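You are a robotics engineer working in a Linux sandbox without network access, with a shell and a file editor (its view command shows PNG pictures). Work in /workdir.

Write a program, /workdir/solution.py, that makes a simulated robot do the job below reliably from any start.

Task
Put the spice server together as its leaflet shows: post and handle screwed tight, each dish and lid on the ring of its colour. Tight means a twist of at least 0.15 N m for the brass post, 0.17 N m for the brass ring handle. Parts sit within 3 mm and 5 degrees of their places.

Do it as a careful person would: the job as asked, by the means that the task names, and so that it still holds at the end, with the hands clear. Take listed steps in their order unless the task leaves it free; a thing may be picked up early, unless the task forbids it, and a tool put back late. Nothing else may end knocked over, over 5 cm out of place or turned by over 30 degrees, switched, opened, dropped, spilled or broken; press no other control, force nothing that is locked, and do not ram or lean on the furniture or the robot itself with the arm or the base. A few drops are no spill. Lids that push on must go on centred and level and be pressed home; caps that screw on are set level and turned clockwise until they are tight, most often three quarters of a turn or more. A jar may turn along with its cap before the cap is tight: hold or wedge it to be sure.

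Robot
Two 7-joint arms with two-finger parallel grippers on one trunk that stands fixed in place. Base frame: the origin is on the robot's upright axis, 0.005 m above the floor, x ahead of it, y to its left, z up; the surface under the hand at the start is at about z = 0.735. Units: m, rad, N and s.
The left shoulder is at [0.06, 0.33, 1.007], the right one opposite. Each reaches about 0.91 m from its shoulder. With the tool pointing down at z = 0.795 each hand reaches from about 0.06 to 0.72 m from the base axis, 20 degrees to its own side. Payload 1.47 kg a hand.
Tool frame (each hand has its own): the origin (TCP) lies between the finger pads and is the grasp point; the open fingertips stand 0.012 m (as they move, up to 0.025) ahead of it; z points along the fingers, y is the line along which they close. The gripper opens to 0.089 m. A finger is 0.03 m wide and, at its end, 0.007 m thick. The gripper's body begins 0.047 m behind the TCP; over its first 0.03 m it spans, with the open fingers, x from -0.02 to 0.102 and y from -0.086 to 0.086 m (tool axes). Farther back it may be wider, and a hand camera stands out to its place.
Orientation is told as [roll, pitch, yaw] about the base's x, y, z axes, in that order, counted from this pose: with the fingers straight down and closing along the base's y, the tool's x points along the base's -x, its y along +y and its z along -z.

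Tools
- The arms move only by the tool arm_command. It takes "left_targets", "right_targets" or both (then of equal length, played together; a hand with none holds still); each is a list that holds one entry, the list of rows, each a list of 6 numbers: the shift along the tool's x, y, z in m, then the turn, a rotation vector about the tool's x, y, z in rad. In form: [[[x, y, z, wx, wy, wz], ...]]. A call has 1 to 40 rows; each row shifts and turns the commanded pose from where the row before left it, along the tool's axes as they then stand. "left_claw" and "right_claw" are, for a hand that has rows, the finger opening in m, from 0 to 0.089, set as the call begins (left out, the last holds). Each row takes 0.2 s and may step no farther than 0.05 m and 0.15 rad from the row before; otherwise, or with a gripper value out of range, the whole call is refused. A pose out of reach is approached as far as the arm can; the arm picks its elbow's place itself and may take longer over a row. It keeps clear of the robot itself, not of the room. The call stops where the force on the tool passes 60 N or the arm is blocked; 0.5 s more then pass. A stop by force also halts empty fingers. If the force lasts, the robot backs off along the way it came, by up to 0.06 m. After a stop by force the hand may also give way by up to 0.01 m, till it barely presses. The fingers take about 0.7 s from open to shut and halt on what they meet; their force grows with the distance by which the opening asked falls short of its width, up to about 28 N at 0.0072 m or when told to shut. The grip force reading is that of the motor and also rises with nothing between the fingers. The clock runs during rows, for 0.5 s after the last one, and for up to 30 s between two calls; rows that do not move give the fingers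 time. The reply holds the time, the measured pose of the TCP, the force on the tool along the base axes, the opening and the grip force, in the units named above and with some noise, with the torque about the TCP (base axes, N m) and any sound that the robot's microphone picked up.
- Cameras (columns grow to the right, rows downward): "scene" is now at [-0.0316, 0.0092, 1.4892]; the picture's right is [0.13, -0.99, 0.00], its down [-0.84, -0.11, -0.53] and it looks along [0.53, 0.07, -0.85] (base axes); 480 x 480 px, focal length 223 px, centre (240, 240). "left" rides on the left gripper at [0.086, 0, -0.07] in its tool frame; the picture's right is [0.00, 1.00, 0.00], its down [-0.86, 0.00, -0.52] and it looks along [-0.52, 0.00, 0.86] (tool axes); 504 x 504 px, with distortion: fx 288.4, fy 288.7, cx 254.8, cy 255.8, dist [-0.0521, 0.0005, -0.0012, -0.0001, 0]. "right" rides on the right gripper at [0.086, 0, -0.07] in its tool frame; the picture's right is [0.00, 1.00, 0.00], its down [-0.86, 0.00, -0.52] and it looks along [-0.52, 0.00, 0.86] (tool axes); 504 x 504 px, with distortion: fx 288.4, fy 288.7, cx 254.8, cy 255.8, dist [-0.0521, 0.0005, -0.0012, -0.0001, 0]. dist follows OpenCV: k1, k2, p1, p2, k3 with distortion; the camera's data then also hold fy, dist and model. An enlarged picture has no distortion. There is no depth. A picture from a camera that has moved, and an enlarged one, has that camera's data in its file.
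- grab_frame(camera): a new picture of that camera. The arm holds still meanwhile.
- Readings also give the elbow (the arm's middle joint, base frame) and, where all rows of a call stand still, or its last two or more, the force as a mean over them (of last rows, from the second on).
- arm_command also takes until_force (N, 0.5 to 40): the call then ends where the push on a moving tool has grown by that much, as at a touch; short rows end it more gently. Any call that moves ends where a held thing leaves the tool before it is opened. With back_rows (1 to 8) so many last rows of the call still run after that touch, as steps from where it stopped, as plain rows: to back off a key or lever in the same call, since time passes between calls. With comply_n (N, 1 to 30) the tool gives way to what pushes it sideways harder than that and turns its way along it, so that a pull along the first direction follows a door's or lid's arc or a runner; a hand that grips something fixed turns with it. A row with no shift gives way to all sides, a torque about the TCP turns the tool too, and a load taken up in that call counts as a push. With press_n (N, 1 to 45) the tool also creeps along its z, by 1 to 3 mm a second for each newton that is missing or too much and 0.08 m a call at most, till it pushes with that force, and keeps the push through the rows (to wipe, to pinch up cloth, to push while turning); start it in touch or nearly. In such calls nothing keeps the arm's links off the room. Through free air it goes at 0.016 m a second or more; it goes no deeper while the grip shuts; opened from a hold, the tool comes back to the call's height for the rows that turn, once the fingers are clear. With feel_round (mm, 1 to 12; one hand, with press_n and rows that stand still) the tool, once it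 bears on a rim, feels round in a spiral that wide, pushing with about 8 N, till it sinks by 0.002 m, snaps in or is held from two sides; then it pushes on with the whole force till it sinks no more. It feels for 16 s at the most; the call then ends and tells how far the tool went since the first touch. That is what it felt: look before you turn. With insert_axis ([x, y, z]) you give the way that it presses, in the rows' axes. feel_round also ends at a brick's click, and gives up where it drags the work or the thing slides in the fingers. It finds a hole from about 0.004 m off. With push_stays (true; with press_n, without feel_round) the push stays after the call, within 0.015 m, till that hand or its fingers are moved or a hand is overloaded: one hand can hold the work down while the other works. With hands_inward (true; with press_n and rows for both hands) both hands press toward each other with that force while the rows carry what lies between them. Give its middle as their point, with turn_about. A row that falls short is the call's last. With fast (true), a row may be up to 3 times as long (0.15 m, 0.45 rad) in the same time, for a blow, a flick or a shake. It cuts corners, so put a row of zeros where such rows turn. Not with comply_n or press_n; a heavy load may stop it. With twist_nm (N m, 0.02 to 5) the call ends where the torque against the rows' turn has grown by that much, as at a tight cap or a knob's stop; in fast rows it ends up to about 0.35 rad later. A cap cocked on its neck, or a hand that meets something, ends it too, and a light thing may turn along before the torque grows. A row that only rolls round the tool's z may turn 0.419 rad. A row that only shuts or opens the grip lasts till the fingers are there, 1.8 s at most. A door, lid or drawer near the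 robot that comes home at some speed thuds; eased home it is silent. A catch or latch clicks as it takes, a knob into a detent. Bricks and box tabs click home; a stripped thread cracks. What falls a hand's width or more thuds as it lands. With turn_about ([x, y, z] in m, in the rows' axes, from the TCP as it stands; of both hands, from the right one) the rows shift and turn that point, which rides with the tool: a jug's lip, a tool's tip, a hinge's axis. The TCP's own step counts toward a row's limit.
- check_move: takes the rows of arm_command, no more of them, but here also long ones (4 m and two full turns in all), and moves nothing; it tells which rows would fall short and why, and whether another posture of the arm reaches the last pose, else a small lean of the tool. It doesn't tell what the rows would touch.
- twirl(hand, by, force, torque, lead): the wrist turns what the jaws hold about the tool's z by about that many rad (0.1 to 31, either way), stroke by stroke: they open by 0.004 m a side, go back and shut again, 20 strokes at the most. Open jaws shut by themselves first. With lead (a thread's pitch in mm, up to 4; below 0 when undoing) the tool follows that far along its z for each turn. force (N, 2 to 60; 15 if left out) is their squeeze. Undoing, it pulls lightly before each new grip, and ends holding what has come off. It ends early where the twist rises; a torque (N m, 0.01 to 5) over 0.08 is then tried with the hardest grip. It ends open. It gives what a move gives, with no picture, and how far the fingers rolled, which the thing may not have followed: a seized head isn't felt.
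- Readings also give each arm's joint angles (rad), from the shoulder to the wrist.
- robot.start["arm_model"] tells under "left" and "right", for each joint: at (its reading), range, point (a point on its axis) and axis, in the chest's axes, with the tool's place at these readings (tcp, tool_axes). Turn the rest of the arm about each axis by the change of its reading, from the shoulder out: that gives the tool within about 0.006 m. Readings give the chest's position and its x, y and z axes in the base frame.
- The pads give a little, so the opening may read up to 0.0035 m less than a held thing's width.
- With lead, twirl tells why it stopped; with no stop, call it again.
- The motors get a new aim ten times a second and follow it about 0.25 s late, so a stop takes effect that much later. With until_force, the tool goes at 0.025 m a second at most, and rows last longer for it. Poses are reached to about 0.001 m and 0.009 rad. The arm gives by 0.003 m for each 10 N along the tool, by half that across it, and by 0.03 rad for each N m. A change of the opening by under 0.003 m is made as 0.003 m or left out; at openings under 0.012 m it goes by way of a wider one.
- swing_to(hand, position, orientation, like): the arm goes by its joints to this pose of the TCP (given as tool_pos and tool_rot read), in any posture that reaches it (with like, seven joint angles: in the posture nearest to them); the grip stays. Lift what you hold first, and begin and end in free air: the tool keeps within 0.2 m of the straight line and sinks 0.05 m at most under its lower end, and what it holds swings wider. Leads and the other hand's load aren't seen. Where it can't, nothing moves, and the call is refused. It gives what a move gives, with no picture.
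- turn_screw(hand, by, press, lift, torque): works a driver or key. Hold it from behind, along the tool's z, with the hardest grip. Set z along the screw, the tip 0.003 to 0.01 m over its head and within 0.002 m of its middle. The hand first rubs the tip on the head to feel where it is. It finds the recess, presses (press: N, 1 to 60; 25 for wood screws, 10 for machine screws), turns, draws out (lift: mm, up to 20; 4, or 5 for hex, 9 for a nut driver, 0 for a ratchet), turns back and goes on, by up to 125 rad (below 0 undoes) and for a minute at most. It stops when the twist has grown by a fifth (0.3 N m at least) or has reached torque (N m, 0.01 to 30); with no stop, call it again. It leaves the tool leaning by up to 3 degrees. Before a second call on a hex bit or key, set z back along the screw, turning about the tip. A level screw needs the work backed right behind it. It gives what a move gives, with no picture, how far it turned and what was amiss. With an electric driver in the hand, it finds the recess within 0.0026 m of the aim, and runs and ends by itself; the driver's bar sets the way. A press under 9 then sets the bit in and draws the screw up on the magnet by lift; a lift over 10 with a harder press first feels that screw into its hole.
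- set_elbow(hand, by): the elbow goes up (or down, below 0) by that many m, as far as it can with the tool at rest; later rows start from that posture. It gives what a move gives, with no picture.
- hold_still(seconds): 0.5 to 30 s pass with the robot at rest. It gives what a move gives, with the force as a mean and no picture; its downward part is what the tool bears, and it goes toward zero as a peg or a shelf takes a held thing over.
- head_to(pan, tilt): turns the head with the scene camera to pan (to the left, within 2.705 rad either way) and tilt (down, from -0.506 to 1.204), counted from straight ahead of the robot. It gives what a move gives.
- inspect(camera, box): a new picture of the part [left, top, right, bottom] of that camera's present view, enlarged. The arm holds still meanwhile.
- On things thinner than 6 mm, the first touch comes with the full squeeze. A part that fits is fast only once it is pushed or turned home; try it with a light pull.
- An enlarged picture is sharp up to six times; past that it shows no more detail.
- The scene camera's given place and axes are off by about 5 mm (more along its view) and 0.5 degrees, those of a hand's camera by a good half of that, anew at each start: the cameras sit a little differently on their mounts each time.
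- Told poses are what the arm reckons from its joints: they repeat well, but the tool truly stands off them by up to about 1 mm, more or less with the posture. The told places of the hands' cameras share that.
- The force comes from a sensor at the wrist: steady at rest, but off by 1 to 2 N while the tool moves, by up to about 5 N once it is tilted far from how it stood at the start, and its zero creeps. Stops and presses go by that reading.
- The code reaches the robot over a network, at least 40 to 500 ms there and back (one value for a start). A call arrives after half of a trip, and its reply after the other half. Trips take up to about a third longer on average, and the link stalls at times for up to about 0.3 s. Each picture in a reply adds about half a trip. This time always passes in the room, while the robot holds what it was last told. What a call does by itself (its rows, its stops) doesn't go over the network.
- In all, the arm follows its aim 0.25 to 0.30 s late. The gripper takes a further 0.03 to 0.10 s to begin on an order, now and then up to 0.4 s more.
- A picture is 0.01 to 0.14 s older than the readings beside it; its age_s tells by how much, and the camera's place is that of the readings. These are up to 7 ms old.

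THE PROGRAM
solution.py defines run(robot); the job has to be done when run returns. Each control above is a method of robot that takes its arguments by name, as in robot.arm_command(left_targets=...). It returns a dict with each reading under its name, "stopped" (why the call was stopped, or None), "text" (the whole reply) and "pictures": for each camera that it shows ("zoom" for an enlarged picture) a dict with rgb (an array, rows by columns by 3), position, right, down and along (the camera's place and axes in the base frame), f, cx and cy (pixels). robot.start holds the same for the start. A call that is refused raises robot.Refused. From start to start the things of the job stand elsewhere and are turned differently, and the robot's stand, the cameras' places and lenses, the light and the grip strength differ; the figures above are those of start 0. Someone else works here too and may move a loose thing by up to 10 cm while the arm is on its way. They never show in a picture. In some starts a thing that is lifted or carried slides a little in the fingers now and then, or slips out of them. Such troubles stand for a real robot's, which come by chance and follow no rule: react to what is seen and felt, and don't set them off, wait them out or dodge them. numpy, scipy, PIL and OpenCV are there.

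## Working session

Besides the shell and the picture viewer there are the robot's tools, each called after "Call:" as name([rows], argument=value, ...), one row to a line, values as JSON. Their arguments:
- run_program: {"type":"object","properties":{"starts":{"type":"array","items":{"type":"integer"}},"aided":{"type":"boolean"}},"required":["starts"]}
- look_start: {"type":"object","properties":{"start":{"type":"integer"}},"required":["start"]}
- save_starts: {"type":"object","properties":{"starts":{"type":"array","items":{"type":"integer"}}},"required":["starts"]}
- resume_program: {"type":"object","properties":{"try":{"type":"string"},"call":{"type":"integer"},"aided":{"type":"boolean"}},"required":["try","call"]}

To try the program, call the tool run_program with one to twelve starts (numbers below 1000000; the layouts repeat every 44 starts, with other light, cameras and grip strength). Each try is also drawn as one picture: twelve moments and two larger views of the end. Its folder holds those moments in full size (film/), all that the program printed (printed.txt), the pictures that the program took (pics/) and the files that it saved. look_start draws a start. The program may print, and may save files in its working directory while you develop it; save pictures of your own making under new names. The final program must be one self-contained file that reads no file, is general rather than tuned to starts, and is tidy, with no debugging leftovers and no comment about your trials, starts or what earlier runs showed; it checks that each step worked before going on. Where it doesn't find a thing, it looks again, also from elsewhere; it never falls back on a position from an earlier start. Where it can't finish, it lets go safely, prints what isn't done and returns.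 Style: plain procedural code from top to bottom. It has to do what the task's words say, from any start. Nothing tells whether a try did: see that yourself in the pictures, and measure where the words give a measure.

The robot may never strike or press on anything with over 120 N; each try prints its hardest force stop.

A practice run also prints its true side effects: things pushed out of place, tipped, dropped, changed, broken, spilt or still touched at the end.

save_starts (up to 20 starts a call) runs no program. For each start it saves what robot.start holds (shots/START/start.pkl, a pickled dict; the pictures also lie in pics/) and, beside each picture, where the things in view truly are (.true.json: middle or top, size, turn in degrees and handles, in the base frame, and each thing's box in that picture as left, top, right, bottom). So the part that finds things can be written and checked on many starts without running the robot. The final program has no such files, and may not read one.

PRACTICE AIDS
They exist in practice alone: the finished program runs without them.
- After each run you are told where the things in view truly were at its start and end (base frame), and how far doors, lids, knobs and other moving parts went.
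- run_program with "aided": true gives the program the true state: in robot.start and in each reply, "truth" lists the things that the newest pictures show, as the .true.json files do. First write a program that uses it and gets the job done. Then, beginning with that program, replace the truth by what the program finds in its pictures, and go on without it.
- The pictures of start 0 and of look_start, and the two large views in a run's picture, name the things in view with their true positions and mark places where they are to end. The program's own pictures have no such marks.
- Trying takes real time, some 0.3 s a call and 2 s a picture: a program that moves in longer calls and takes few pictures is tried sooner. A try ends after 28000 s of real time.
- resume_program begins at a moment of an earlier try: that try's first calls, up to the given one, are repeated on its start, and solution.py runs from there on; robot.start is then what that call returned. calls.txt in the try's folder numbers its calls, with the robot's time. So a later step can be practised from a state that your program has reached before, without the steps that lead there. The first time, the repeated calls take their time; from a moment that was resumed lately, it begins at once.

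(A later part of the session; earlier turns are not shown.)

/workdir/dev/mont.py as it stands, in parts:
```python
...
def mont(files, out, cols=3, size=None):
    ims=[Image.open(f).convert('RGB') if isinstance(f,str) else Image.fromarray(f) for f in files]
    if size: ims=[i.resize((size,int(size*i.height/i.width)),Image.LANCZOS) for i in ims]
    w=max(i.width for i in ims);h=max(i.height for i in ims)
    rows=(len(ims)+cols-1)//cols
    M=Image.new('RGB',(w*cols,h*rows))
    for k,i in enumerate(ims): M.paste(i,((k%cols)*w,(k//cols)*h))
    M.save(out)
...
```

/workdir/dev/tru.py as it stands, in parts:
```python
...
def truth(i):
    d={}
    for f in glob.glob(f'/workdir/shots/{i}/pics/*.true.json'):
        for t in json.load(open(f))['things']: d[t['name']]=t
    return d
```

```bash
cd /workdir && wc -l src/*.py && cat src/a_head.py src/b_shapes.py
```

```text
   73 src/a_head.py
  137 src/b_shapes.py
  176 src/c_fit.py
   59 src/d_hand.py
  127 src/e_arm.py
  163 src/f_move.py
  735 total
"""Puts the spice server together: post, handle, dishes and lids, in the leaflet's order.

Every part is a turned shape. The program fits those shapes to the edges in the hand cameras'
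pictures, plans each grip with a model of the arms, and measures every result before it goes on.
"""
import cv2
import numpy as np
from scipy import ndimage
from scipy.spatial.transform import Rotation

HANDS = ('left', 'right')
COLOURS = ('yellow', 'green', 'blue')
UP = np.array([0.0, 0.0, 1.0])
FINGERS_DOWN = np.diag([-1.0, 1.0, -1.0])

now = {}      # the robot's latest readings
world = {}    # what has been measured of the place: size of the set, heights, board, leaflet
parts = {}    # name -> part, for everything whose place is known


class Trouble(Exception):
    """A step did not work."""


# ---------------------------------------------------------------- geometry

def unit(v):
    v = np.asarray(v, float)
    return v / np.maximum(np.linalg.norm(v, axis=-1, keepdims=True), 1e-12)


def length(v):
    return np.linalg.norm(v, axis=-1)


def spin(axis, angle):
    """Rotation matrix, or matrices, about a unit axis."""
    k = np.cross(np.eye(3), axis)
    angle = np.asarray(angle, float)[..., None, None]
    return np.eye(3) + np.sin(angle) * k + (1 - np.cos(angle)) * (k @ k)


def turn_of(vector):
    return Rotation.from_rotvec(vector).as_matrix()


def vector_of(turn):
    return Rotation.from_matrix(turn).as_rotvec()


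def heading(angle):
    return np.array([np.cos(angle), np.sin(angle), 0.0])


def bearing(v):
    return np.arctan2(v[1], v[0])


def leaning(toward, tilt):
    """Axes whose z leans from upright toward a bearing; their x stays level."""
    return spin(UP, toward + np.pi / 2) @ spin([1, 0, 0], tilt)


def tilt_of(part):
    return np.arccos(np.clip(part['R'][2, 2], -1, 1))


def shortest_turn(a, b):
    """The least rotation that takes direction a to direction b."""
    axis = np.cross(a, b)
    return turn_of(unit(axis) * np.arctan2(length(axis), a @ b))


# ---------------------------------------------------------------- the parts' shapes

GRID, RIM = 0.25, 6.0    # cell and border of the shapes' distance tables, mm


def lathe(profile, origin=(0, 0, 0), axes=np.eye(3)):
    """A turned body from corners (radius, height, paint of the next face, shows as a line), in mm."""
    corners = np.array([c[:2] for c in profile], float)
    low = corners[:, 1].min() - RIM
    size = np.ceil((corners.max(0) + [RIM, RIM - low]) / GRID).astype(int)
    cells = np.stack(np.meshgrid(*map(np.arange, size), indexing='ij'), -1) * GRID + [0, low]
    faces = np.diff(corners, axis=0)
    table = np.full(size, np.inf)
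    inside = np.zeros(size, bool)
    for a, d in zip(corners, faces):
        along = np.clip((cells - a) @ d / (d @ d), 0, 1)
        table = np.minimum(table, length(cells - a - along[..., None] * d))
        if d[1]:
            spanned = (cells[..., 1] >= a[1]) != (cells[..., 1] >= a[1] + d[1])
            inside ^= spanned & (cells[..., 0] < a[0] + (cells[..., 1] - a[1]) * d[0] / d[1])
    return dict(corners=corners, normals=unit(faces[:, ::-1] * [1, -1]), low=low,
                table=np.where(inside, -table, table), origin=np.array(origin, float), axes=axes,
                paints=[c[2] for c in profile], lines=[c[3] for c in profile])


def painted(paint, *corners):
    """Profile corners of one paint; a third number marks a corner that shows as a line."""
    return [(c[0], c[1], paint, len(c) > 2) for c in corners]


RING_PLACES = {colour: 64 * heading(-2 * np.pi / 3 * k) for k, colour in enumerate(COLOURS)}
RING = ((0, 20), (23.9, 20, 1), (23.9, 27.9, 1), (21, 28), (19.5, 26.5, 1), (19.4, 20.3, 1), (0, 20.3))
BOW = [(16.1 + 3 * np.cos(a), 3 * np.sin(a)) for a in np.linspace(0, 2 * np.pi, 13)]
SHAPES = {    # in mm, for a set whose stand is 200 mm across
    'stand': [lathe(painted('cedar', (0, 0), (97, 0), (100, 3.5), (100, 17.5), (98.3, 19.8), (0, 19.8))),
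              lathe(painted('brass', (0, 20), (12.9, 20, 1), (12.9, 22.2), (12.1, 23), (4, 23), (4, 32.5),
                            (3, 34, 1), (0, 34)))]
    + [lathe(painted(colour, *RING), RING_PLACES[colour]) for colour in COLOURS],
    'post': [lathe(painted('brass', (0, 0), (14, 0, 1), (14, 4), (9, 9), (7.5, 15.8), (5.4, 20.4), (5.4, 66.2),
                           (7.4, 70), (13.1, 76.3), (13.1, 89.6), (9, 95.8), (8.9, 99, 1), (2.8, 99), (2.8, 105.8),
                           (2.1, 107.2), (0, 107.2)))],
    'handle': [lathe(painted('brass', (0, 0), (12, 0, 1), (12, 10.9, 1), (6, 15.2), (0, 15.2))),
               lathe(painted('brass', *BOW), (0, 0, 31.2), spin([1, 0, 0], np.pi / 2))],
    'dish': [lathe(painted('clay', (0, 0), (18.7, 0, 1))
                   + painted('glaze', (18.7, 9, 1), (24, 13), (27.5, 18), (29, 23), (29, 31), (28.2, 32), (26.8, 32),
                             (26, 31, 1)) + painted('spice', (25.8, 21, 1), (0, 21)))],
    'lid': [lathe(painted('glaze', (0, 0), (24.5, 0), (25, 5), (29, 5), (29, 8), (24, 15, 1), (16.5, 24.5),
                          (6.5, 41), (8.8, 44), (8.8, 53), (7.5, 54), (0, 54)))]}
HEIGHTS = {'stand': 34, 'post': 107, 'handle': 50, 'dish': 32, 'lid': 54}


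def shape_distance(kind, points):
    """Distance in mm from points in a part's own frame to its surface; below 0 inside."""
    least = np.inf
    for body in SHAPES[kind]:
        local = (points - body['origin']) @ body['axes']
        r, z = np.hypot(local[..., 0], local[..., 1]) / GRID, (local[..., 2] - body['low']) / GRID
        i = np.minimum(r + 0.5, body['table'].shape[0] - 1).astype(int)
        j = np.clip(z + 0.5, 0, body['table'].shape[1] - 1).astype(int)
        beyond = np.maximum(np.hypot(r - i, z - j) - 1, 0)
        least = np.minimum(least, body['table'][i, j] + 0.9 * GRID * beyond)
    return least


def to_world(part, points):
    return part['p'] + world['mm'] * np.asarray(points, float) @ part['R'].T


def to_part(part, points):
    return (points - part['p']) @ part['R'] / world['mm']


def distance_to(part, points):
    return shape_distance(part['kind'], to_part(part, points)) * world['mm']


def rays_hit(kind, points, directions):
    """Which rays, given in a part's own frame, run into it."""
    hit = np.zeros(len(points), bool)
    live = np.arange(len(points))
    gone = np.full(len(points), 0.5)
    for _ in range(40):
        gap = shape_distance(kind, points[live] + gone[:, None] * directions[live])
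        hit[live[gap < 0]] = True
        gone = gone + np.maximum(gap, 0.9)
        more = (gap >= 0) & (gone < 220)
        live, gone = live[more], gone[more]
        if not len(live):
            break
    return hit


def body_edges(body, eye, spacing):
    """Where a turned body shows edges: rows of radius, height, angle, normal, outline?, limb?, face."""
    corners, normals = body['corners'], body['normals']
    reach, toward = np.hypot(eye[0], eye[1]) + 1e-9, bearing(eye)
    found = []
    for i, (a, b, n) in enumerate(zip(corners, corners[1:], normals)):
        count = int(length(b - a) / spacing + 0.7)
        if count and abs(n[0]) > 0.01:
            r, z = (a + np.outer(np.arange(count) + 0.5, b - a) / count).T
            cos = (n[0] * r + n[1] * (z - eye[2])) / (n[0] * reach)
            r, z, angle = r[abs(cos) < 1], z[abs(cos) < 1], np.arccos(cos[abs(cos) < 1])
            found += [np.broadcast_arrays(r, z, toward + s * angle, *n, 1, 1, i) for s in (1, -1)]
        if a[0] > 0:
            angle = np.linspace(0, 2 * np.pi, max(10, int(2 * np.pi * min(a[0], 45) / spacing)), endpoint=False)
            facing = [m[0] * (reach * np.cos(angle - toward) - a[0]) + m[1] * (eye[2] - a[1]) > 0
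                      for m in (normals[i - 1], n)]
            outline = facing[0] != facing[1]
            keep = outline | (facing[0] & bool(body['lines'][i]))
            face = np.where(facing[1], i, (i - 1) % len(normals))
            found.append(np.broadcast_arrays(*a, angle[keep], *unit(normals[i - 1] + n), outline[keep], 0, face[keep]))
    return np.concatenate(found, axis=1)


def shape_edges(kind, eye, spacing=2.0):
    """The edges of a part as seen from an eye, all in the part's own frame."""
    pieces = []
    for k, body in enumerate(SHAPES[kind]):
        r, z, angle, out, up, outline, limb, face = body_edges(body, (eye - body['origin']) @ body['axes'], spacing)
        radial = np.stack([np.cos(angle), np.sin(angle), 0 * angle], 1) @ body['axes'].T
        axis = body['axes'][:, 2]
        normal = out[:, None] * radial + up[:, None] * axis
        around = np.cross(axis, radial)
        pieces.append((body['origin'] + r[:, None] * radial + z[:, None] * axis, normal,
                       np.where(limb[:, None] > 0, np.cross(normal, around), around), outline > 0,
                       np.array(body['paints'])[face.astype(int)]))
    point, normal, tangent, outline, paint = map(np.concatenate, zip(*pieces))
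    sight = unit(eye - point)
    across = unit(np.cross(tangent, sight))
    across *= np.where(np.sum(across * normal, 1) < 0, -1, 1)[:, None]
    seen = ~rays_hit(kind, point + 0.3 * normal, sight)
    if kind != 'stand':
        outline &= ~rays_hit(kind, point + 1.0 * across + 20 * sight, -sight)
    return dict(point=point[seen], across=across[seen], outer=outline[seen], paint=paint[seen])
```

```bash
cd /workdir && cat src/c_fit.py src/d_hand.py
```

```text
# ---------------------------------------------------------------- fitting shapes to pictures

# paint: hue and its tolerance in degrees, least saturation
PAINTS = {'yellow': (43, 16, 0.5), 'green': (140, 42, 0.27), 'blue': (222, 26, 0.32), 'brass': (39, 15, 0.5),
          'clay': (17, 13, 0.4), 'cedar': (18, 15, 0.35), 'paprika': (2, 14, 0.5), 'cumin': (38, 18, 0.35)}
SPICES = {'yellow': 'paprika', 'green': 'cumin', 'blue': 'white'}

mounts = {hand: np.zeros(6) for hand in HANDS + ('scene',)}    # shift and turn of each camera on its mount


def make_view(picture, camera, tool=None, width=None):
    """A picture with its camera's place, its colours, and which of its pixels the hand leaves free."""
    rgb = picture['rgb'].astype(np.float32) / 255
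    axes = np.array([picture['right'], picture['down'], picture['along']]).T
    view = dict(camera=camera, told=np.array(picture['position'], float), axes=turn_of(vector_of(axes)),
                f=picture['f'], centre=np.array([picture['cx'], picture['cy']]) - 0.5, tool=tool,
                lab=cv2.cvtColor(rgb, cv2.COLOR_RGB2LAB),
                hsv=cv2.cvtColor(cv2.GaussianBlur(rgb, (0, 0), 0.7), cv2.COLOR_RGB2HSV),
                free=np.zeros(rgb.shape[:2], np.uint8))
    view['free'][2:-2, 2:-2] = 1
    if tool is not None:
        for low, high in finger_boxes(width):
            box = np.stack(np.meshgrid(*zip(np.subtract(low, 0.002), np.add(high, 0.002))), -1).reshape(-1, 3)
            pixels, _ = project(view, tool[0] + box @ tool[1].T)
            cv2.fillConvexPoly(view['free'], cv2.convexHull(np.round(pixels).astype(np.int32)), 0)
    return view


def camera_of(view):
    mount = mounts[view['camera']]
    return view['told'] + view['axes'] @ mount[:3], view['axes'] @ turn_of(mount[3:])


def project(view, points):
    place, axes = camera_of(view)
    local = (points - place) @ axes
    depth = np.maximum(local[..., 2], 0.005)
    return local[..., :2] / depth[..., None] * view['f'] + view['centre'], depth


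def on_level(view, pixels, height):
    """Where the sight lines through these pixels meet a level plane."""
    place, axes = camera_of(view)
    flat = (np.asarray(pixels, float) - view['centre']) / view['f']
    ray = flat @ axes[:, :2].T + axes[:, 2]
    return place + ray * ((height - place[2]) / np.minimum(ray[..., 2:], -0.02))


def pixels_at(image, pixels):
    at = np.clip(pixels + 0.5, 0, np.array(image.shape[1::-1]) - 1).astype(int)
    return image[at[..., 1], at[..., 0]]


def paint_match(hsv, paint):
    """How well colours match a paint, from 0 to 1."""
    if paint == 'white':
        return np.clip((0.4 - hsv[..., 1]) / 0.1, 0, 1)
    hue, tolerance, least = PAINTS[paint]
    off = abs((hsv[..., 0] - hue + 180) % 360 - 180) / tolerance
    return (np.clip(2.5 - 2 * off, 0, 1) * np.clip(0.5 + (hsv[..., 1] - least) / 0.16, 0, 1)
            * np.clip(hsv[..., 2] * 20 - 0.6, 0, 1))


def paints_match(view, part, pixels, paints):
    """How well each row of pixels shows the paint that the part has there."""
    hsv = pixels_at(view['hsv'], pixels)
    match = np.zeros(pixels.shape[:-1])
    for paint in np.unique(paints):
        own = {'glaze': part.get('colour'), 'spice': SPICES.get(part.get('colour'))}.get(paint, paint)
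        match[paints == paint] = paint_match(hsv[paints == paint], own)
    return match


def edges_in_view(part, view, spacing, others=(), slip=0.0):
    """A part's edge points with their pixels and the pixel direction across them."""
    place, axes = camera_of(view)
    edges = shape_edges(part['kind'], to_part(part, place), spacing)
    point = to_world(part, edges['point'])
    pixel, depth = project(view, point + slip)
    normal = unit(project(view, point + slip + 1e-4 * edges['across'] @ part['R'].T)[0] - pixel)
    slant = np.sum(normal * (pixel - view['centre']), 1) / view['f']
    edges.update(at=point, pixel=pixel, normal=normal, density=view['f'] / depth,
                 gradient=normal @ axes[:, :2].T - slant[:, None] * axes[:, 2])
    seen = pixels_at(view['free'], pixel) > 0
    for other in others:
        sight = unit(place - point)
        seen &= ~rays_hit(other['kind'], to_part(other, point + 0.001 * sight), sight @ other['R'])
    return {key: value[seen] for key, value in edges.items()}, max(1, edges['outer'].sum())


def find_edges(view, part, edges, reach):
    """Searches across each model edge for the picture's edge: its offset in m and a weight."""
    density = np.median(edges['density'])
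    step = max(reach * density / 10, 0.3)
    gap = max(1, round(1.0 / step))
    inset = max(2, round(max(1.3, 0.0007 * density) / step))
    steps = np.arange(-10 - max(gap, inset), 11 + max(gap, inset))
    line = edges['pixel'][:, None] + edges['normal'][:, None] * (steps * step)[:, None]
    smooth = cv2.GaussianBlur(view['lab'], (0, 0), max(0.6, 0.5 * step))
    colour = cv2.remap(smooth, line.astype(np.float32), None, cv2.INTER_LINEAR, borderMode=cv2.BORDER_REPLICATE)
    at = np.flatnonzero(abs(steps) <= 10)
    strength = length((colour[:, at + gap] - colour[:, at - gap]) * [0.6, 1, 1])
    match = paints_match(view, part, line, edges['paint'])
    belongs = np.where(edges['outer'][:, None], (0.15 + match[:, at - inset]) * (1 - 0.6 * match[:, at + inset]), 0.5)
    before, here, after = strength[:, :-2], strength[:, 1:-1], strength[:, 2:]
    weight = (here >= before) * (here >= after) * here ** 2 / (here ** 2 + 12) * belongs[:, 1:-1]
    weight *= pixels_at(view['free'], line[:, at[1:-1]])
    best = np.arange(len(line)), np.argmax(weight * here ** 0.3 * np.exp(-(np.arange(-9, 10) / 11) ** 2), 1)
    fine = (after[best] - before[best]) / np.maximum(2 * (2 * here[best] - before[best] - after[best]), 1e-6)
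    return (best[1] - 9 + np.clip(fine, -0.5, 0.5)) * step / edges['density'], weight[best]


def fit(part, views, reach=0.006, others=(), level=False, resize=False, calibrate=False):
    """Moves a part until its edges lie on those in the views. Its 'score' is the share of them that do.

    The set's size and the cameras' mounts can be fitted along with it.
    """
    part = dict(part)
    slips = np.zeros((len(views), 3))
    spacing = 3.0 if part['kind'] == 'stand' else 1.6
    for _ in range(30):
        pivot = middle_of(part)
        rows, offsets, weights, shares = [], [], [], []
        for k, view in enumerate(views):
            edges, total = edges_in_view(part, view, spacing, others, slips[k])
            if edges['outer'].sum() < 0.2 * total:
                continue
            offset, weight = find_edges(view, part, edges, reach)
            blur = 0.0002 + 0.4 / edges['density']
            good = (abs(offset) < 1.6 * blur) * np.minimum(1, weight / 0.25)
            shares.append((good[edges['outer']].sum() / total, edges['outer'].sum() / total))
            place, axes = camera_of(view)
            gradient, arm = edges['gradient'], edges['at'] - pivot
            row = np.zeros((len(offset), 19 + slips.size))
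            row[:, :7] = np.column_stack([gradient, np.cross(arm, gradient), np.sum(arm * gradient, 1)])
            if view['camera'] in HANDS:
                i = 7 + 6 * HANDS.index(view['camera'])
                row[:, i:i + 6] = -np.hstack([gradient @ axes, np.cross(edges['at'] - place, gradient) @ axes])
            row[:, 19 + 3 * k:22 + 3 * k] = gradient
            rows.append(row)
            offsets.append(offset)
            weights.append(weight * (edges['outer'] | (reach < 0.0025)) / (2.5 * blur) ** 2)
        if not rows:
            return dict(part, score=0.0, seen=0.0)
        rows, offsets, weights = map(np.concatenate, (rows, offsets, weights))
        tilt = 1e-7 if level else 0.1
        mount = [0.003] * 3 + [0.006] * 3 if calibrate else [1e-8] * 6
        stiffness = np.array([0.01] * 3 + [tilt, tilt, 0.1, 0.03 if resize else 1e-8] + mount * 2
                             + [0.0003] * slips.size) ** -2.0
        present = np.concatenate([np.zeros(7), *(calibrate * mounts[hand] for hand in HANDS), slips.ravel()])
        change = np.zeros(len(present))
        for width in (0.8, 0.5, 0.35, 0.3):
            trust = weights / (1 + ((offsets - rows @ change) / (width * max(reach, 0.0013))) ** 2) ** 2
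            change = np.linalg.solve((rows.T * trust) @ rows + np.diag(stiffness),
                                     (rows.T * trust) @ offsets - stiffness * present)
        turn = turn_of(change[3:6])
        part['p'] = pivot + change[:3] + turn @ (part['p'] - pivot) * (1 + change[6])
        part['R'] = turn @ part['R']
        slips += change[19:].reshape(-1, 3)
        if resize:
            world['mm'] *= 1 + change[6]
        if calibrate:
            for hand, shift in zip(HANDS, change[7:19].reshape(2, 6)):
                mounts[hand] += shift
        settled = abs(rows @ change).max() < 0.15 * reach
        if settled and reach <= 0.001:
            break
        reach = max(0.001, reach * (0.6 if settled else 0.9))
    good, seen = np.sum(shares, 0)
    return dict(part, score=good / seen, seen=seen, slips=slips)


def middle_of(part):
    return to_world(part, [0, 0, HEIGHTS[part['kind']] / 2])


# ---------------------------------------------------------------- the hand's shape

CAMERA_PLACE = np.array([0.086, 0.0, -0.07])
CAMERA_AXES = np.array([[0, 1, 0], [-0.8562, 0, -0.5167], [-0.5167, 0, 0.8562]]).T
WIDEST = 0.089


def fingertip(width):
    """How far the fingertips stand ahead of the TCP at an opening."""
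    return np.sqrt(0.042 ** 2 - (width / 2 - 0.014) ** 2) - 0.017


def finger_boxes(width):
    """Boxes, in the tool frame, round the pads, their backs and the links behind them."""
    tip, y = fingertip(width), width / 2
    one = [((-0.015, y, tip - 0.040), (0.015, y + 0.007, tip)),
           ((-0.008, y + 0.007, tip - 0.040), (0.008, y + 0.016, tip - 0.009)),
           ((-0.013, y + 0.003, tip - 0.070), (0.013, y + 0.021, tip - 0.040)),
           ((-0.009, y + 0.021, tip - 0.080), (0.009, y + 0.036, tip - 0.052)),
           ((-0.007, y + 0.036, tip - 0.090), (0.007, 0.058 + 0.68 * y, tip - 0.066))]
    return one + [((a[0], -b[1], a[2]), (b[0], -a[1], b[2])) for a, b in one]


def lattice(xs, ys, zs, radius):
    return np.stack(np.meshgrid(xs, ys, zs, [radius]), -1).reshape(-1, 4)


def hand_balls(width):
    """Balls (x, y, z, radius) in the tool frame that fill the hand at an opening."""
    tip, y = 1000 * fingertip(width), 500 * width
    finger = np.vstack([lattice(np.linspace(-15, 15, 5), [y, y + 7], tip - np.array([0, 7, 15, 26, 38]), 0),
                        lattice([-4, 4], [y + 11], tip - np.array([13, 23, 33]), 5),
                        lattice([-6, 6], [y + 13], [tip - 45], 9), lattice([-6, 6], [0.6 * y + 17], [tip - 59], 9),
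                        lattice([0], [y + 27], [tip - 61], 11), lattice([0], [49 + 0.68 * y], [-33 - 0.8 * y], 10)])
    body = np.vstack([lattice([-13, 13], np.linspace(-40, 40, 6), [-60], 14),
                      lattice([-14, 14], np.linspace(-35, 35, 4), [-82, -104, -126], 20),
                      lattice([0], [-12, 12], [-148, -172], 40), lattice([0], [0], [-205, -240], 42),
                      lattice([-44], [-10, 10], [-93, -112], 17),
                      [(95, 0, -85, 22), (72, 0, -103, 10), (55, 0, -114, 10)]])
    return np.vstack([finger, finger * [1, -1, 1, 1], body]) / 1000


def part_balls(kind):
    """Balls, in a part's own frame and in m, that trace its outside."""
    balls = []
    for body in SHAPES[kind]:
        for r, z in body['corners'][1:-1]:
            balls += [body['origin'] + body['axes'] @ (r * heading(a) + z * UP) for a in np.arange(8) * np.pi / 4]
    if kind == 'post':
        balls += [z * UP for z in range(28, 66, 8)]
    return np.column_stack([np.array(balls) * world['mm'], np.zeros(len(balls))])


def carried(balls, p, R):
    """Balls given in a frame, put at one or many poses of that frame."""
    centres = p[..., None, :] + balls[:, :3] @ np.swapaxes(R, -1, -2)
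    return np.concatenate([centres, np.broadcast_to(balls[:, 3:], centres.shape[:-1] + (1,))], -1)
```

```bash
cd /workdir && cat src/e_arm.py src/f_move.py; cat dev/common.py dev/mont.py dev/tru.py dev/mk2.sh
```

```text
# ---------------------------------------------------------------- the arms' model

arms = {}    # hand -> axes, points and ranges of its joints
JOINT_MARGIN = 0.22


def learn_arms(start):
    chest, axes = np.array(start['chest position']), np.array(start['chest axes'])
    for hand in HANDS:
        model = start['arm_model'][hand]
        low, high = np.array(model['range']).T
        arms[hand] = dict(at=np.array(model['at']), low=low + JOINT_MARGIN, high=high - JOINT_MARGIN,
                          point=chest + np.array(model['point']) @ axes, axis=unit(np.array(model['axis']) @ axes),
                          tcp=chest + np.array(model['tcp']) @ axes,
                          tool=turn_of(vector_of((np.array(model['tool_axes']) @ axes).T)))


def forward(hand, q):
    """Tool places and axes, and the joints' points and axes, for rows of joint angles."""
    arm = arms[hand]
    R, shift = np.tile(np.eye(3), (len(q), 1, 1)), np.zeros((len(q), 3))
    points, axes = [], []
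    for j in range(7):
        points.append(R @ arm['point'][j] + shift)
        axes.append(R @ arm['axis'][j])
        R = R @ spin(arm['axis'][j], q[:, j] - arm['at'][j])
        shift = points[-1] - R @ arm['point'][j]
    return R @ arm['tcp'] + shift, R @ arm['tool'], np.stack(points, 1), np.stack(axes, 1)


def inverse(hand, q, p, R, rounds=25, elbow=None):
    """Joint angles near q for tool poses, and by how much they miss.

    With a wish for the third joint, the last one may also go the other way round.
    """
    q = np.array(q, float).reshape(-1, 7)
    for k in range(rounds + 1):
        place, axes, points, hinges = forward(hand, q)
        miss = np.hstack([p - place, 0.3 * vector_of(R @ np.swapaxes(axes, 1, 2))])
        if k == rounds:
            return q, length(miss)
        columns = np.concatenate([np.cross(hinges, place[:, None] - points), 0.3 * hinges], 2)
        jacobian = np.swapaxes(columns, 1, 2)
        wish = np.zeros(q.shape + (1,))
        searching = elbow is not None and k < rounds - 8
        if searching:
            wish[:, 2, 0] = 0.7 * (elbow - q[:, 2])
        step = wish + columns @ np.linalg.solve(jacobian @ columns + 1e-4 * np.eye(6), miss[..., None] - jacobian @ wish)
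        q = q + step[..., 0] * np.minimum(1, 0.5 / (abs(step).max(1) + 1e-9))
        roll = (q[:, 6] + np.pi) % (2 * np.pi) - np.pi
        q = np.clip(q, arms[hand]['low'], arms[hand]['high'])
        if searching:
            q[:, 6] = roll


def postures(hand, p, R):
    """For each tool pose the easiest posture and its strain, which is infinite where there is none."""
    arm = arms[hand]
    best, least = np.zeros((len(p), 7)), np.full(len(p), np.inf)
    if not len(p):
        return best, least
    wrist = p - 0.25 * R[:, :, 2] - arm['point'][0]
    seed = np.tile([0, 0, 0, 2.0, 0, 1.1, 0], (len(p), 1))
    seed[:, 0] = bearing(wrist.T) * arm['axis'][0, 2]
    offset = np.swapaxes(forward(hand, seed)[1], 1, 2) @ R
    roll = np.arctan2(offset[:, 1, 0] - offset[:, 0, 1], offset[:, 0, 0] + offset[:, 1, 1])
    seed[:, 6] = roll * roll_sense(hand)
    for elbow in (0.0, -0.5, 0.5):
        q, miss = inverse(hand, seed, p, R, 26, elbow)
        room = np.minimum(q - arm['low'], arm['high'] - q).min(1)
        strain = (0.3 * abs(q[:, 2]) + 0.15 * q[:, 4] ** 2 + 4 * np.maximum(0, 0.25 - room)
                  + 3 * np.maximum(0, 1.1 - q[:, 3]) + 1.5 * np.maximum(0, 0.3 - q[:, 5]))
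        strain[(miss > 3e-4) | (q[:, 3] < 0.6) | (q[:, 5] < -0.6) | (abs(q[:, 2]) > 1.1)] = np.inf
        better = strain < least
        best[better], least[better] = q[better], strain[better]
    least[clearance(hand, arm_balls(hand, best)) < 0.015] = np.inf
    return best, least


def roll_sense(hand):
    """1 where the last joint counts along the tool's z, else -1."""
    return np.sign(arms[hand]['axis'][6] @ arms[hand]['tool'][:, 2])


def arm_balls(hand, q):
    """Balls along the forearm and wrist."""
    place, axes, points, _ = forward(hand, q)
    elbow, wrist = points[:, 3], points[:, 5]
    centres = [elbow + t * (wrist - elbow) for t in np.linspace(0, 1, 6)] + [place - 0.25 * axes[:, :, 2]]
    return np.concatenate([np.stack(centres, 1), np.full((len(q), 7, 1), 0.062)], 2)


def on_board(points):
    """How far points lie beyond the board's edges: behind, before, to the left and to the right."""
    board = world['board']
    local = (points - board['p']) @ board['R']
    x, y = local[..., 0], local[..., 1]
    return x - board['half'][0], -x - board['half'][0], y - board['half'][1], -y - board['half'][1]


def clearance(hand, balls, skip=(), floor=True):
    """The least gap of each set of balls to the table, the parts, the surroundings and the other arm."""
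    at, height = balls[..., :3], balls[..., 2] - world['level']
    gap = np.full(height.shape, 0.2)
    if 'board' in world:
        behind, before, left, right = on_board(at)
        outside = np.maximum(np.maximum(behind, before), np.maximum(left, right))
        if floor:
            gap = np.minimum(height + BOARD_THICKNESS, np.maximum(height, outside - 0.002))
        clutter = np.maximum(behind - 0.10, np.maximum(left, right) - 0.18)
        gap = np.minimum(gap, np.minimum(np.maximum(-clutter, height - 0.09), 0.32 - left))
    else:
        gap = np.minimum(gap, height - 0.08)
    if 'leaflet' in world:
        local = (at - world['leaflet']['p']) @ world['leaflet']['R']
        gap = np.minimum(gap, np.maximum(np.maximum(local[..., 2], abs(local[..., 0]) - 0.24), height - 0.27))
    for name, part in parts.items():
        if name not in skip:
            near = length(at - middle_of(part)) < balls[..., 3] + (0.14 if name == 'stand' else 0.09)
            gap[near] = np.minimum(gap[near], distance_to(part, at[near]))
    other = other_hand(hand)
    place, axes = pose_of(other)
    for ball in [*arm_balls(other, joints_of(other)[None])[0, ::2], (*(place - 0.09 * axes[:, 2]), 0.12)]:
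        gap = np.minimum(gap, length(at - ball[:3]) - ball[3] - 0.02)
    return (gap - balls[..., 3]).min(-1)


# ---------------------------------------------------------------- moving

held = {}    # hand -> name of the part in it, with that part's place and axes in the tool frame


def other_hand(hand):
    return HANDS[1 - HANDS.index(hand)]


def pose_of(hand):
    return np.array(now[hand + '_tool_pos']), Rotation.from_euler('xyz', now[hand + '_tool_rot']).as_matrix() @ FINGERS_DOWN


def joints_of(hand):
    return np.array(now[hand + '_joint angles'])


def width_of(hand):
    return now[hand + '_width']


def command(robot, hand, rows, **options):
    """Plays rows with one hand; tells why they stopped early, if they did."""
    try:
        now.update(robot.arm_command(**{hand + '_targets': [np.asarray(rows, float).tolist()]}, **options))
    except robot.Refused as why:
        raise Trouble(f'a move was refused: {why}')
    return now['stopped']


def settle(robot):
    now.update(robot.hold_still(seconds=0.5))


def set_fingers(robot, hand, width):
    command(robot, hand, np.zeros((1, 6)), **{hand + '_claw': float(min(width, WIDEST))})


def move(robot, hand, p, R=None, step=0.02, **options):
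    """Takes the tool along a straight line; tells why it stopped early, if it did."""
    place, axes = pose_of(hand)
    turn = np.zeros(3) if R is None else vector_of(axes.T @ R)
    count = int(np.clip(np.ceil(max(length(p - place) / step, length(turn) / 0.1)), 1, 40))
    rows = [[*((p - place) / count @ axes @ turn_of(turn * k / count)), *turn / count] for k in range(count)]
    return command(robot, hand, rows, **options)


def move_freely(robot, hand, p, R=None, step=0.02):
    stop = move(robot, hand, p, R, step)
    if stop:
        raise Trouble(f'a move ended early: {stop}')


def load_balls(hand):
    """Balls in the tool frame for the hand and what it holds."""
    balls = hand_balls(width_of(hand))
    if hand in held:
        balls = np.vstack([balls, carried(part_balls(held[hand]['kind']), held[hand]['p'], held[hand]['R'])])
    return balls


def leg_clearance(hand, a, b):
    """The gaps along a swing from one posture to another."""
    q = np.linspace(a, b, int(np.clip(abs(b - a).max() / 0.03, 8, 60)))
    p, R, _, _ = forward(hand, q)
    gaps = np.minimum(clearance(hand, carried(load_balls(hand), p, R)), clearance(hand, arm_balls(hand, q)))
    sags = p[:, 2].min() < min(p[0, 2], p[-1, 2]) - 0.04
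    strays = length(p - np.linspace(p[0], p[-1], len(p))).max() > 0.17
    return gaps - (sags or strays)


def way_over(hand, start, goal, height, pieces):
    """Postures from start to goal that cross at a height; an upright part in the hand stays upright."""
    q = np.linspace(start, goal, pieces + 1)
    p, R, _, _ = forward(hand, q)
    lifted = np.linspace(p[0], p[-1], pieces + 1)
    lifted[:, :2] = p[:, :2]
    lifted[:, 2] = np.maximum(lifted[:, 2], height)
    if hand in held:
        axis = R @ held[hand]['R'][:, 2]
        R = np.array([shortest_turn(a, b) for a, b in zip(axis, unit(np.linspace(axis[0], axis[-1], len(q))))]) @ R
    way = [start, *inverse(hand, q, lifted, R)[0], goal]
    return [a for a, b in zip(way, way[1:]) if abs(b - a).max() > 0.02] + [goal]


def travel(robot, hand, goal):
    """Swings the arm to a posture by the lowest way that keeps clear of everything."""
    start = joints_of(hand)
    ends, axes = forward(hand, np.array([start, goal]))[:2]
    end_gaps = clearance(hand, carried(load_balls(hand), ends, axes))
    fewest = int(np.ceil(abs(goal - start).max() / 1.6)) if hand in held else 1
    best, most = None, -np.inf
    for rise in (0, 0.03, 0.06, 0.1, 0.14, 0.18, 0.23, 0.3):
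        for pieces in (max(fewest, 1), fewest + 2):
            way = way_over(hand, start, goal, ends[:, 2].min() + rise, pieces)
            if len(way) < 2:
                return
            gaps = [leg_clearance(hand, a, b) for a, b in zip(way, way[1:])]
            places = np.vstack([forward(hand, np.linspace(a, b, len(g)))[0] for a, b, g in zip(way, way[1:], gaps)])
            wanted = np.minimum(0.022, (end_gaps - 0.004 + 0.04 * length(places[:, None] - ends)).min(1))
            spare = (np.concatenate(gaps) - wanted).min()
            if spare > most:
                best, most, least = way, spare, np.concatenate(gaps).min()
            if most >= 0:
                break
        if most >= 0:
            break
    if most < 0 and least < 0.004:
        raise Trouble('there is no clear way for the arm')
    for q in best[1:]:
        p, R, _, _ = forward(hand, q[None])
        angles = Rotation.from_matrix(R[0] @ FINGERS_DOWN).as_euler('xyz')
        try:
            now.update(robot.swing_to(hand=hand, position=p[0].tolist(), orientation=angles.tolist(), like=q.tolist()))
        except robot.Refused as why:
            raise Trouble(f'a swing was refused: {why}')
        if now['stopped']:
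            raise Trouble(f"a swing ended early: {now['stopped']}")


def aimed(direction, roll):
    """Tool axes with z along a direction; at roll 0 the camera is uppermost."""
    return leaning(bearing(direction), np.arccos(unit(direction)[2])) @ spin(UP, roll + np.pi / 2)


def park(robot, hand):
    """Draws the arm back to its own side, from where its camera overlooks the table."""
    shoulder = arms[hand]['point'][0]
    p = shoulder + [0.22, 0, 0.08]
    sight = unit(world['middle'] - p)
    R = np.array([aimed(sight, roll) @ CAMERA_AXES.T for roll in np.arange(24) * np.pi / 12])
    q, strain = postures(hand, p - R @ CAMERA_PLACE + [0, 0, 0.06], R)
    travel(robot, hand, q[np.argmin(strain + 2 * R[:, 2, 2])])


def picture(robot, camera, target, radius):
    """An enlarged picture that holds a ball round a target."""
    tool = width = None
    lens = robot.start['pictures'][camera]
    if camera in HANDS:
        tool, width = pose_of(camera), width_of(camera)
        local = ((target - tool[0]) @ tool[1] - CAMERA_PLACE) @ CAMERA_AXES
    else:
        local = np.array([lens['right'], lens['down'], lens['along']]) @ (target - lens['position'])
    size, depth = len(lens['rgb']), max(local[2], 0.02)
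    half = int(np.clip(lens['f'] * radius / depth, size / 11, size / 2))
    u, v = np.clip(local[:2] / depth * lens['f'] + [lens['cx'], lens['cy']], half, size - half).astype(int).tolist()
    reply = robot.inspect(camera=camera, box=[u - half, v - half, u + half, v + half])
    return make_view(reply['pictures']['zoom'], camera, tool, width)


def viewpoints(hand, target, distance):
    """Clear postures with the fingers pointing at a target from a distance: postures, axes, costs."""
    R = np.array([aimed(np.sin(tilt) * heading(toward) - np.cos(tilt) * UP, roll)
                  for tilt in (0.15, 0.45, 0.75, 1.0) for toward in np.arange(12) * np.pi / 6
                  for roll in np.arange(4) * np.pi / 2])
    p = target - distance * R[:, :, 2]
    clear = clearance(hand, carried(load_balls(hand), p, R)) > 0.03
    q, strain = postures(hand, p[clear], R[clear])
    found = np.isfinite(strain)
    return q[found], R[clear][found], (strain + 0.1 * abs(q - joints_of(hand)).sum(1))[found]


from mont import *
np.set_printoptions(precision=2,suppress=True,linewidth=150)
def overlay(v,ps,k=2,others=()):
    im=(cv2.cvtColor(v['lab'],cv2.COLOR_LAB2RGB).clip(0,1)**.8*255).astype('u1')
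    im[v['free']==0]=im[v['free']==0]//2+np.array([50,0,50],'u1')
    im=cv2.resize(im,None,fx=k,fy=k,interpolation=cv2.INTER_CUBIC)
    for p in ps:
        e,_=edges_in_view(p,v,1.6,others,p.get('slip',0))
        for u,o in zip(e['pixel'],e['outer']): cv2.circle(im,tuple((((u+.5)*k-.5)*16).astype(int).tolist()),12,(255,0,255) if o else (0,255,255),-1,cv2.LINE_AA,4)
    return im
import sys, numpy as np
from PIL import Image
def mont(files, out, cols=3, size=None):
    ims=[Image.open(f).convert('RGB') if isinstance(f,str) else Image.fromarray(f) for f in files]
    if size: ims=[i.resize((size,int(size*i.height/i.width)),Image.LANCZOS) for i in ims]
    w=max(i.width for i in ims);h=max(i.height for i in ims)
    rows=(len(ims)+cols-1)//cols
    M=Image.new('RGB',(w*cols,h*rows))
    for k,i in enumerate(ims): M.paste(i,((k%cols)*w,(k//cols)*h))
    M.save(out)
if __name__=='__main__':
    mont(sys.argv[4:],sys.argv[1],int(sys.argv[2]),int(sys.argv[3]) or None)
import json,glob
def truth(i):
    d={}
    for f in glob.glob(f'/workdir/shots/{i}/pics/*.true.json'):
        for t in json.load(open(f))['things']: d[t['name']]=t
    return d
cd /workdir; cat src/[a-f]_*.py - > solution.py
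```

```bash
cd /workdir && tail -32 solution.py; cat > dev/v14.py <<'E'
import pickle,cv2,numpy as np,sys
sys.path.insert(0,'dev')
from mont import *
ims=[]
for s in (7,37):
    L=pickle.load(open(f'runs/014_start{s}/log.pkl','rb'))
    for e in L[:7]:
        ims.append(cv2.imdecode(e[0]['rgb'],1))
    ims.append(np.zeros((10,10,3),'u1'))
mont(ims,'/tmp/m.png',4,400)
E
python3 dev/v14.py; python3 -c "
import sys;sys.path.insert(0,'/workdir/dev')
from tru import *
import json
for k,v in truth(7).items(): print(k,{a:b for a,b in v.items() if a not in('name','box')})"
```

```text
    return make_view(reply['pictures']['zoom'], camera, tool, width)


def viewpoints(hand, target, distance):
    """Clear postures with the fingers pointing at a target from a distance: postures, axes, costs."""
    R = np.array([aimed(np.sin(tilt) * heading(toward) - np.cos(tilt) * UP, roll)
                  for tilt in (0.15, 0.45, 0.75, 1.0) for toward in np.arange(12) * np.pi / 6
                  for roll in np.arange(4) * np.pi / 2])
    p = target - distance * R[:, :, 2]
    clear = clearance(hand, carried(load_balls(hand), p, R)) > 0.03
    q, strain = postures(hand, p[clear], R[clear])
    found = np.isfinite(strain)
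    return q[found], R[clear][found], (strain + 0.1 * abs(q - joints_of(hand)).sum(1))[found]


import pickle
BOARD_THICKNESS=.011
LOG=[]
_mv=make_view
def make_view(picture,camera,tool=None,width=None):
    LOG.append((dict(picture,rgb=cv2.imencode('.png',picture['rgb'])[1]),camera,tool,width)); return _mv(picture,camera,tool,width)
def run(robot):
    now.update(robot.start); learn_arms(robot.start)
    world.update(level=.75,mm=.001,middle=np.array([.52,.08,.75]))
    T={t['name']:t for t in robot.start['truth']}
    for h in HANDS: park(robot,h)
    print(joints_of('left'),joints_of('right'))
    picture(robot,'scene',world['middle'],.42)
    c=np.array(T['round cedar stand']['centre'])
    for cam in ('scene',)+HANDS:
        for s in (1,-1): picture(robot,cam,c+[-.04,s*.16,0],.26)
    pickle.dump(LOG,open('log.pkl','wb'))
round cedar stand {'centre': [0.606, 0.078, 0.777], 'size': [0.199, 0.199, 0.034], 'yaw': 41.0, 'tilt': 0, 'foot_top_z': [0.76, 0.794]}
blue salt dish {'centre': [0.518, 0.332, 0.776], 'size': [0.058, 0.058, 0.032], 'yaw': -63.0, 'tilt': 0, 'foot_top_z': [0.76, 0.792]}
small blue cone lid {'centre': [0.712, -0.145, 0.787], 'size': [0.058, 0.058, 0.054], 'yaw': 16.0, 'tilt': 0, 'foot_top_z': [0.76, 0.814]}
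green cumin dish {'centre': [0.696, 0.285, 0.771], 'size': [0.058, 0.058, 0.032], 'yaw': -78.0, 'tilt': 64, 'foot_top_z': [0.734, 0.807]}
small green cone lid {'centre': [0.556, -0.171, 0.787], 'size': [0.058, 0.058, 0.054], 'yaw': 14.0, 'tilt': 0, 'foot_top_z': [0.76, 0.814]}
yellow paprika dish {'centre': [0.384, 0.266, 0.776], 'size': [0.058, 0.058, 0.032], 'yaw': -20.0, 'tilt': 0, 'foot_top_z': [0.76, 0.792]}
small yellow cone lid {'centre': [0.449, -0.076, 0.787], 'size': [0.058, 0.058, 0.054], 'yaw': -155.0, 'tilt': 0, 'foot_top_z': [0.76, 0.814]}
brass post {'centre': [0.459, -0.151, 0.773], 'size': [0.028, 0.028, 0.107], 'yaw': -92.0, 'tilt': 91, 'foot_top_z': [0.755, 0.791]}
brass ring handle {'centre': [0.367, 0.16, 0.765], 'size': [0.04, 0.024, 0.051], 'yaw': -53.0, 'tilt': 114, 'foot_top_z': [0.74, 0.79]}
grey wooden board {'centre': [0.544, 0.084, 0.754], 'size': [0.534, 0.323, 0.013], 'yaw': -78.0, 'tilt': 0, 'foot_top_z': [0.747, 0.76]}
```

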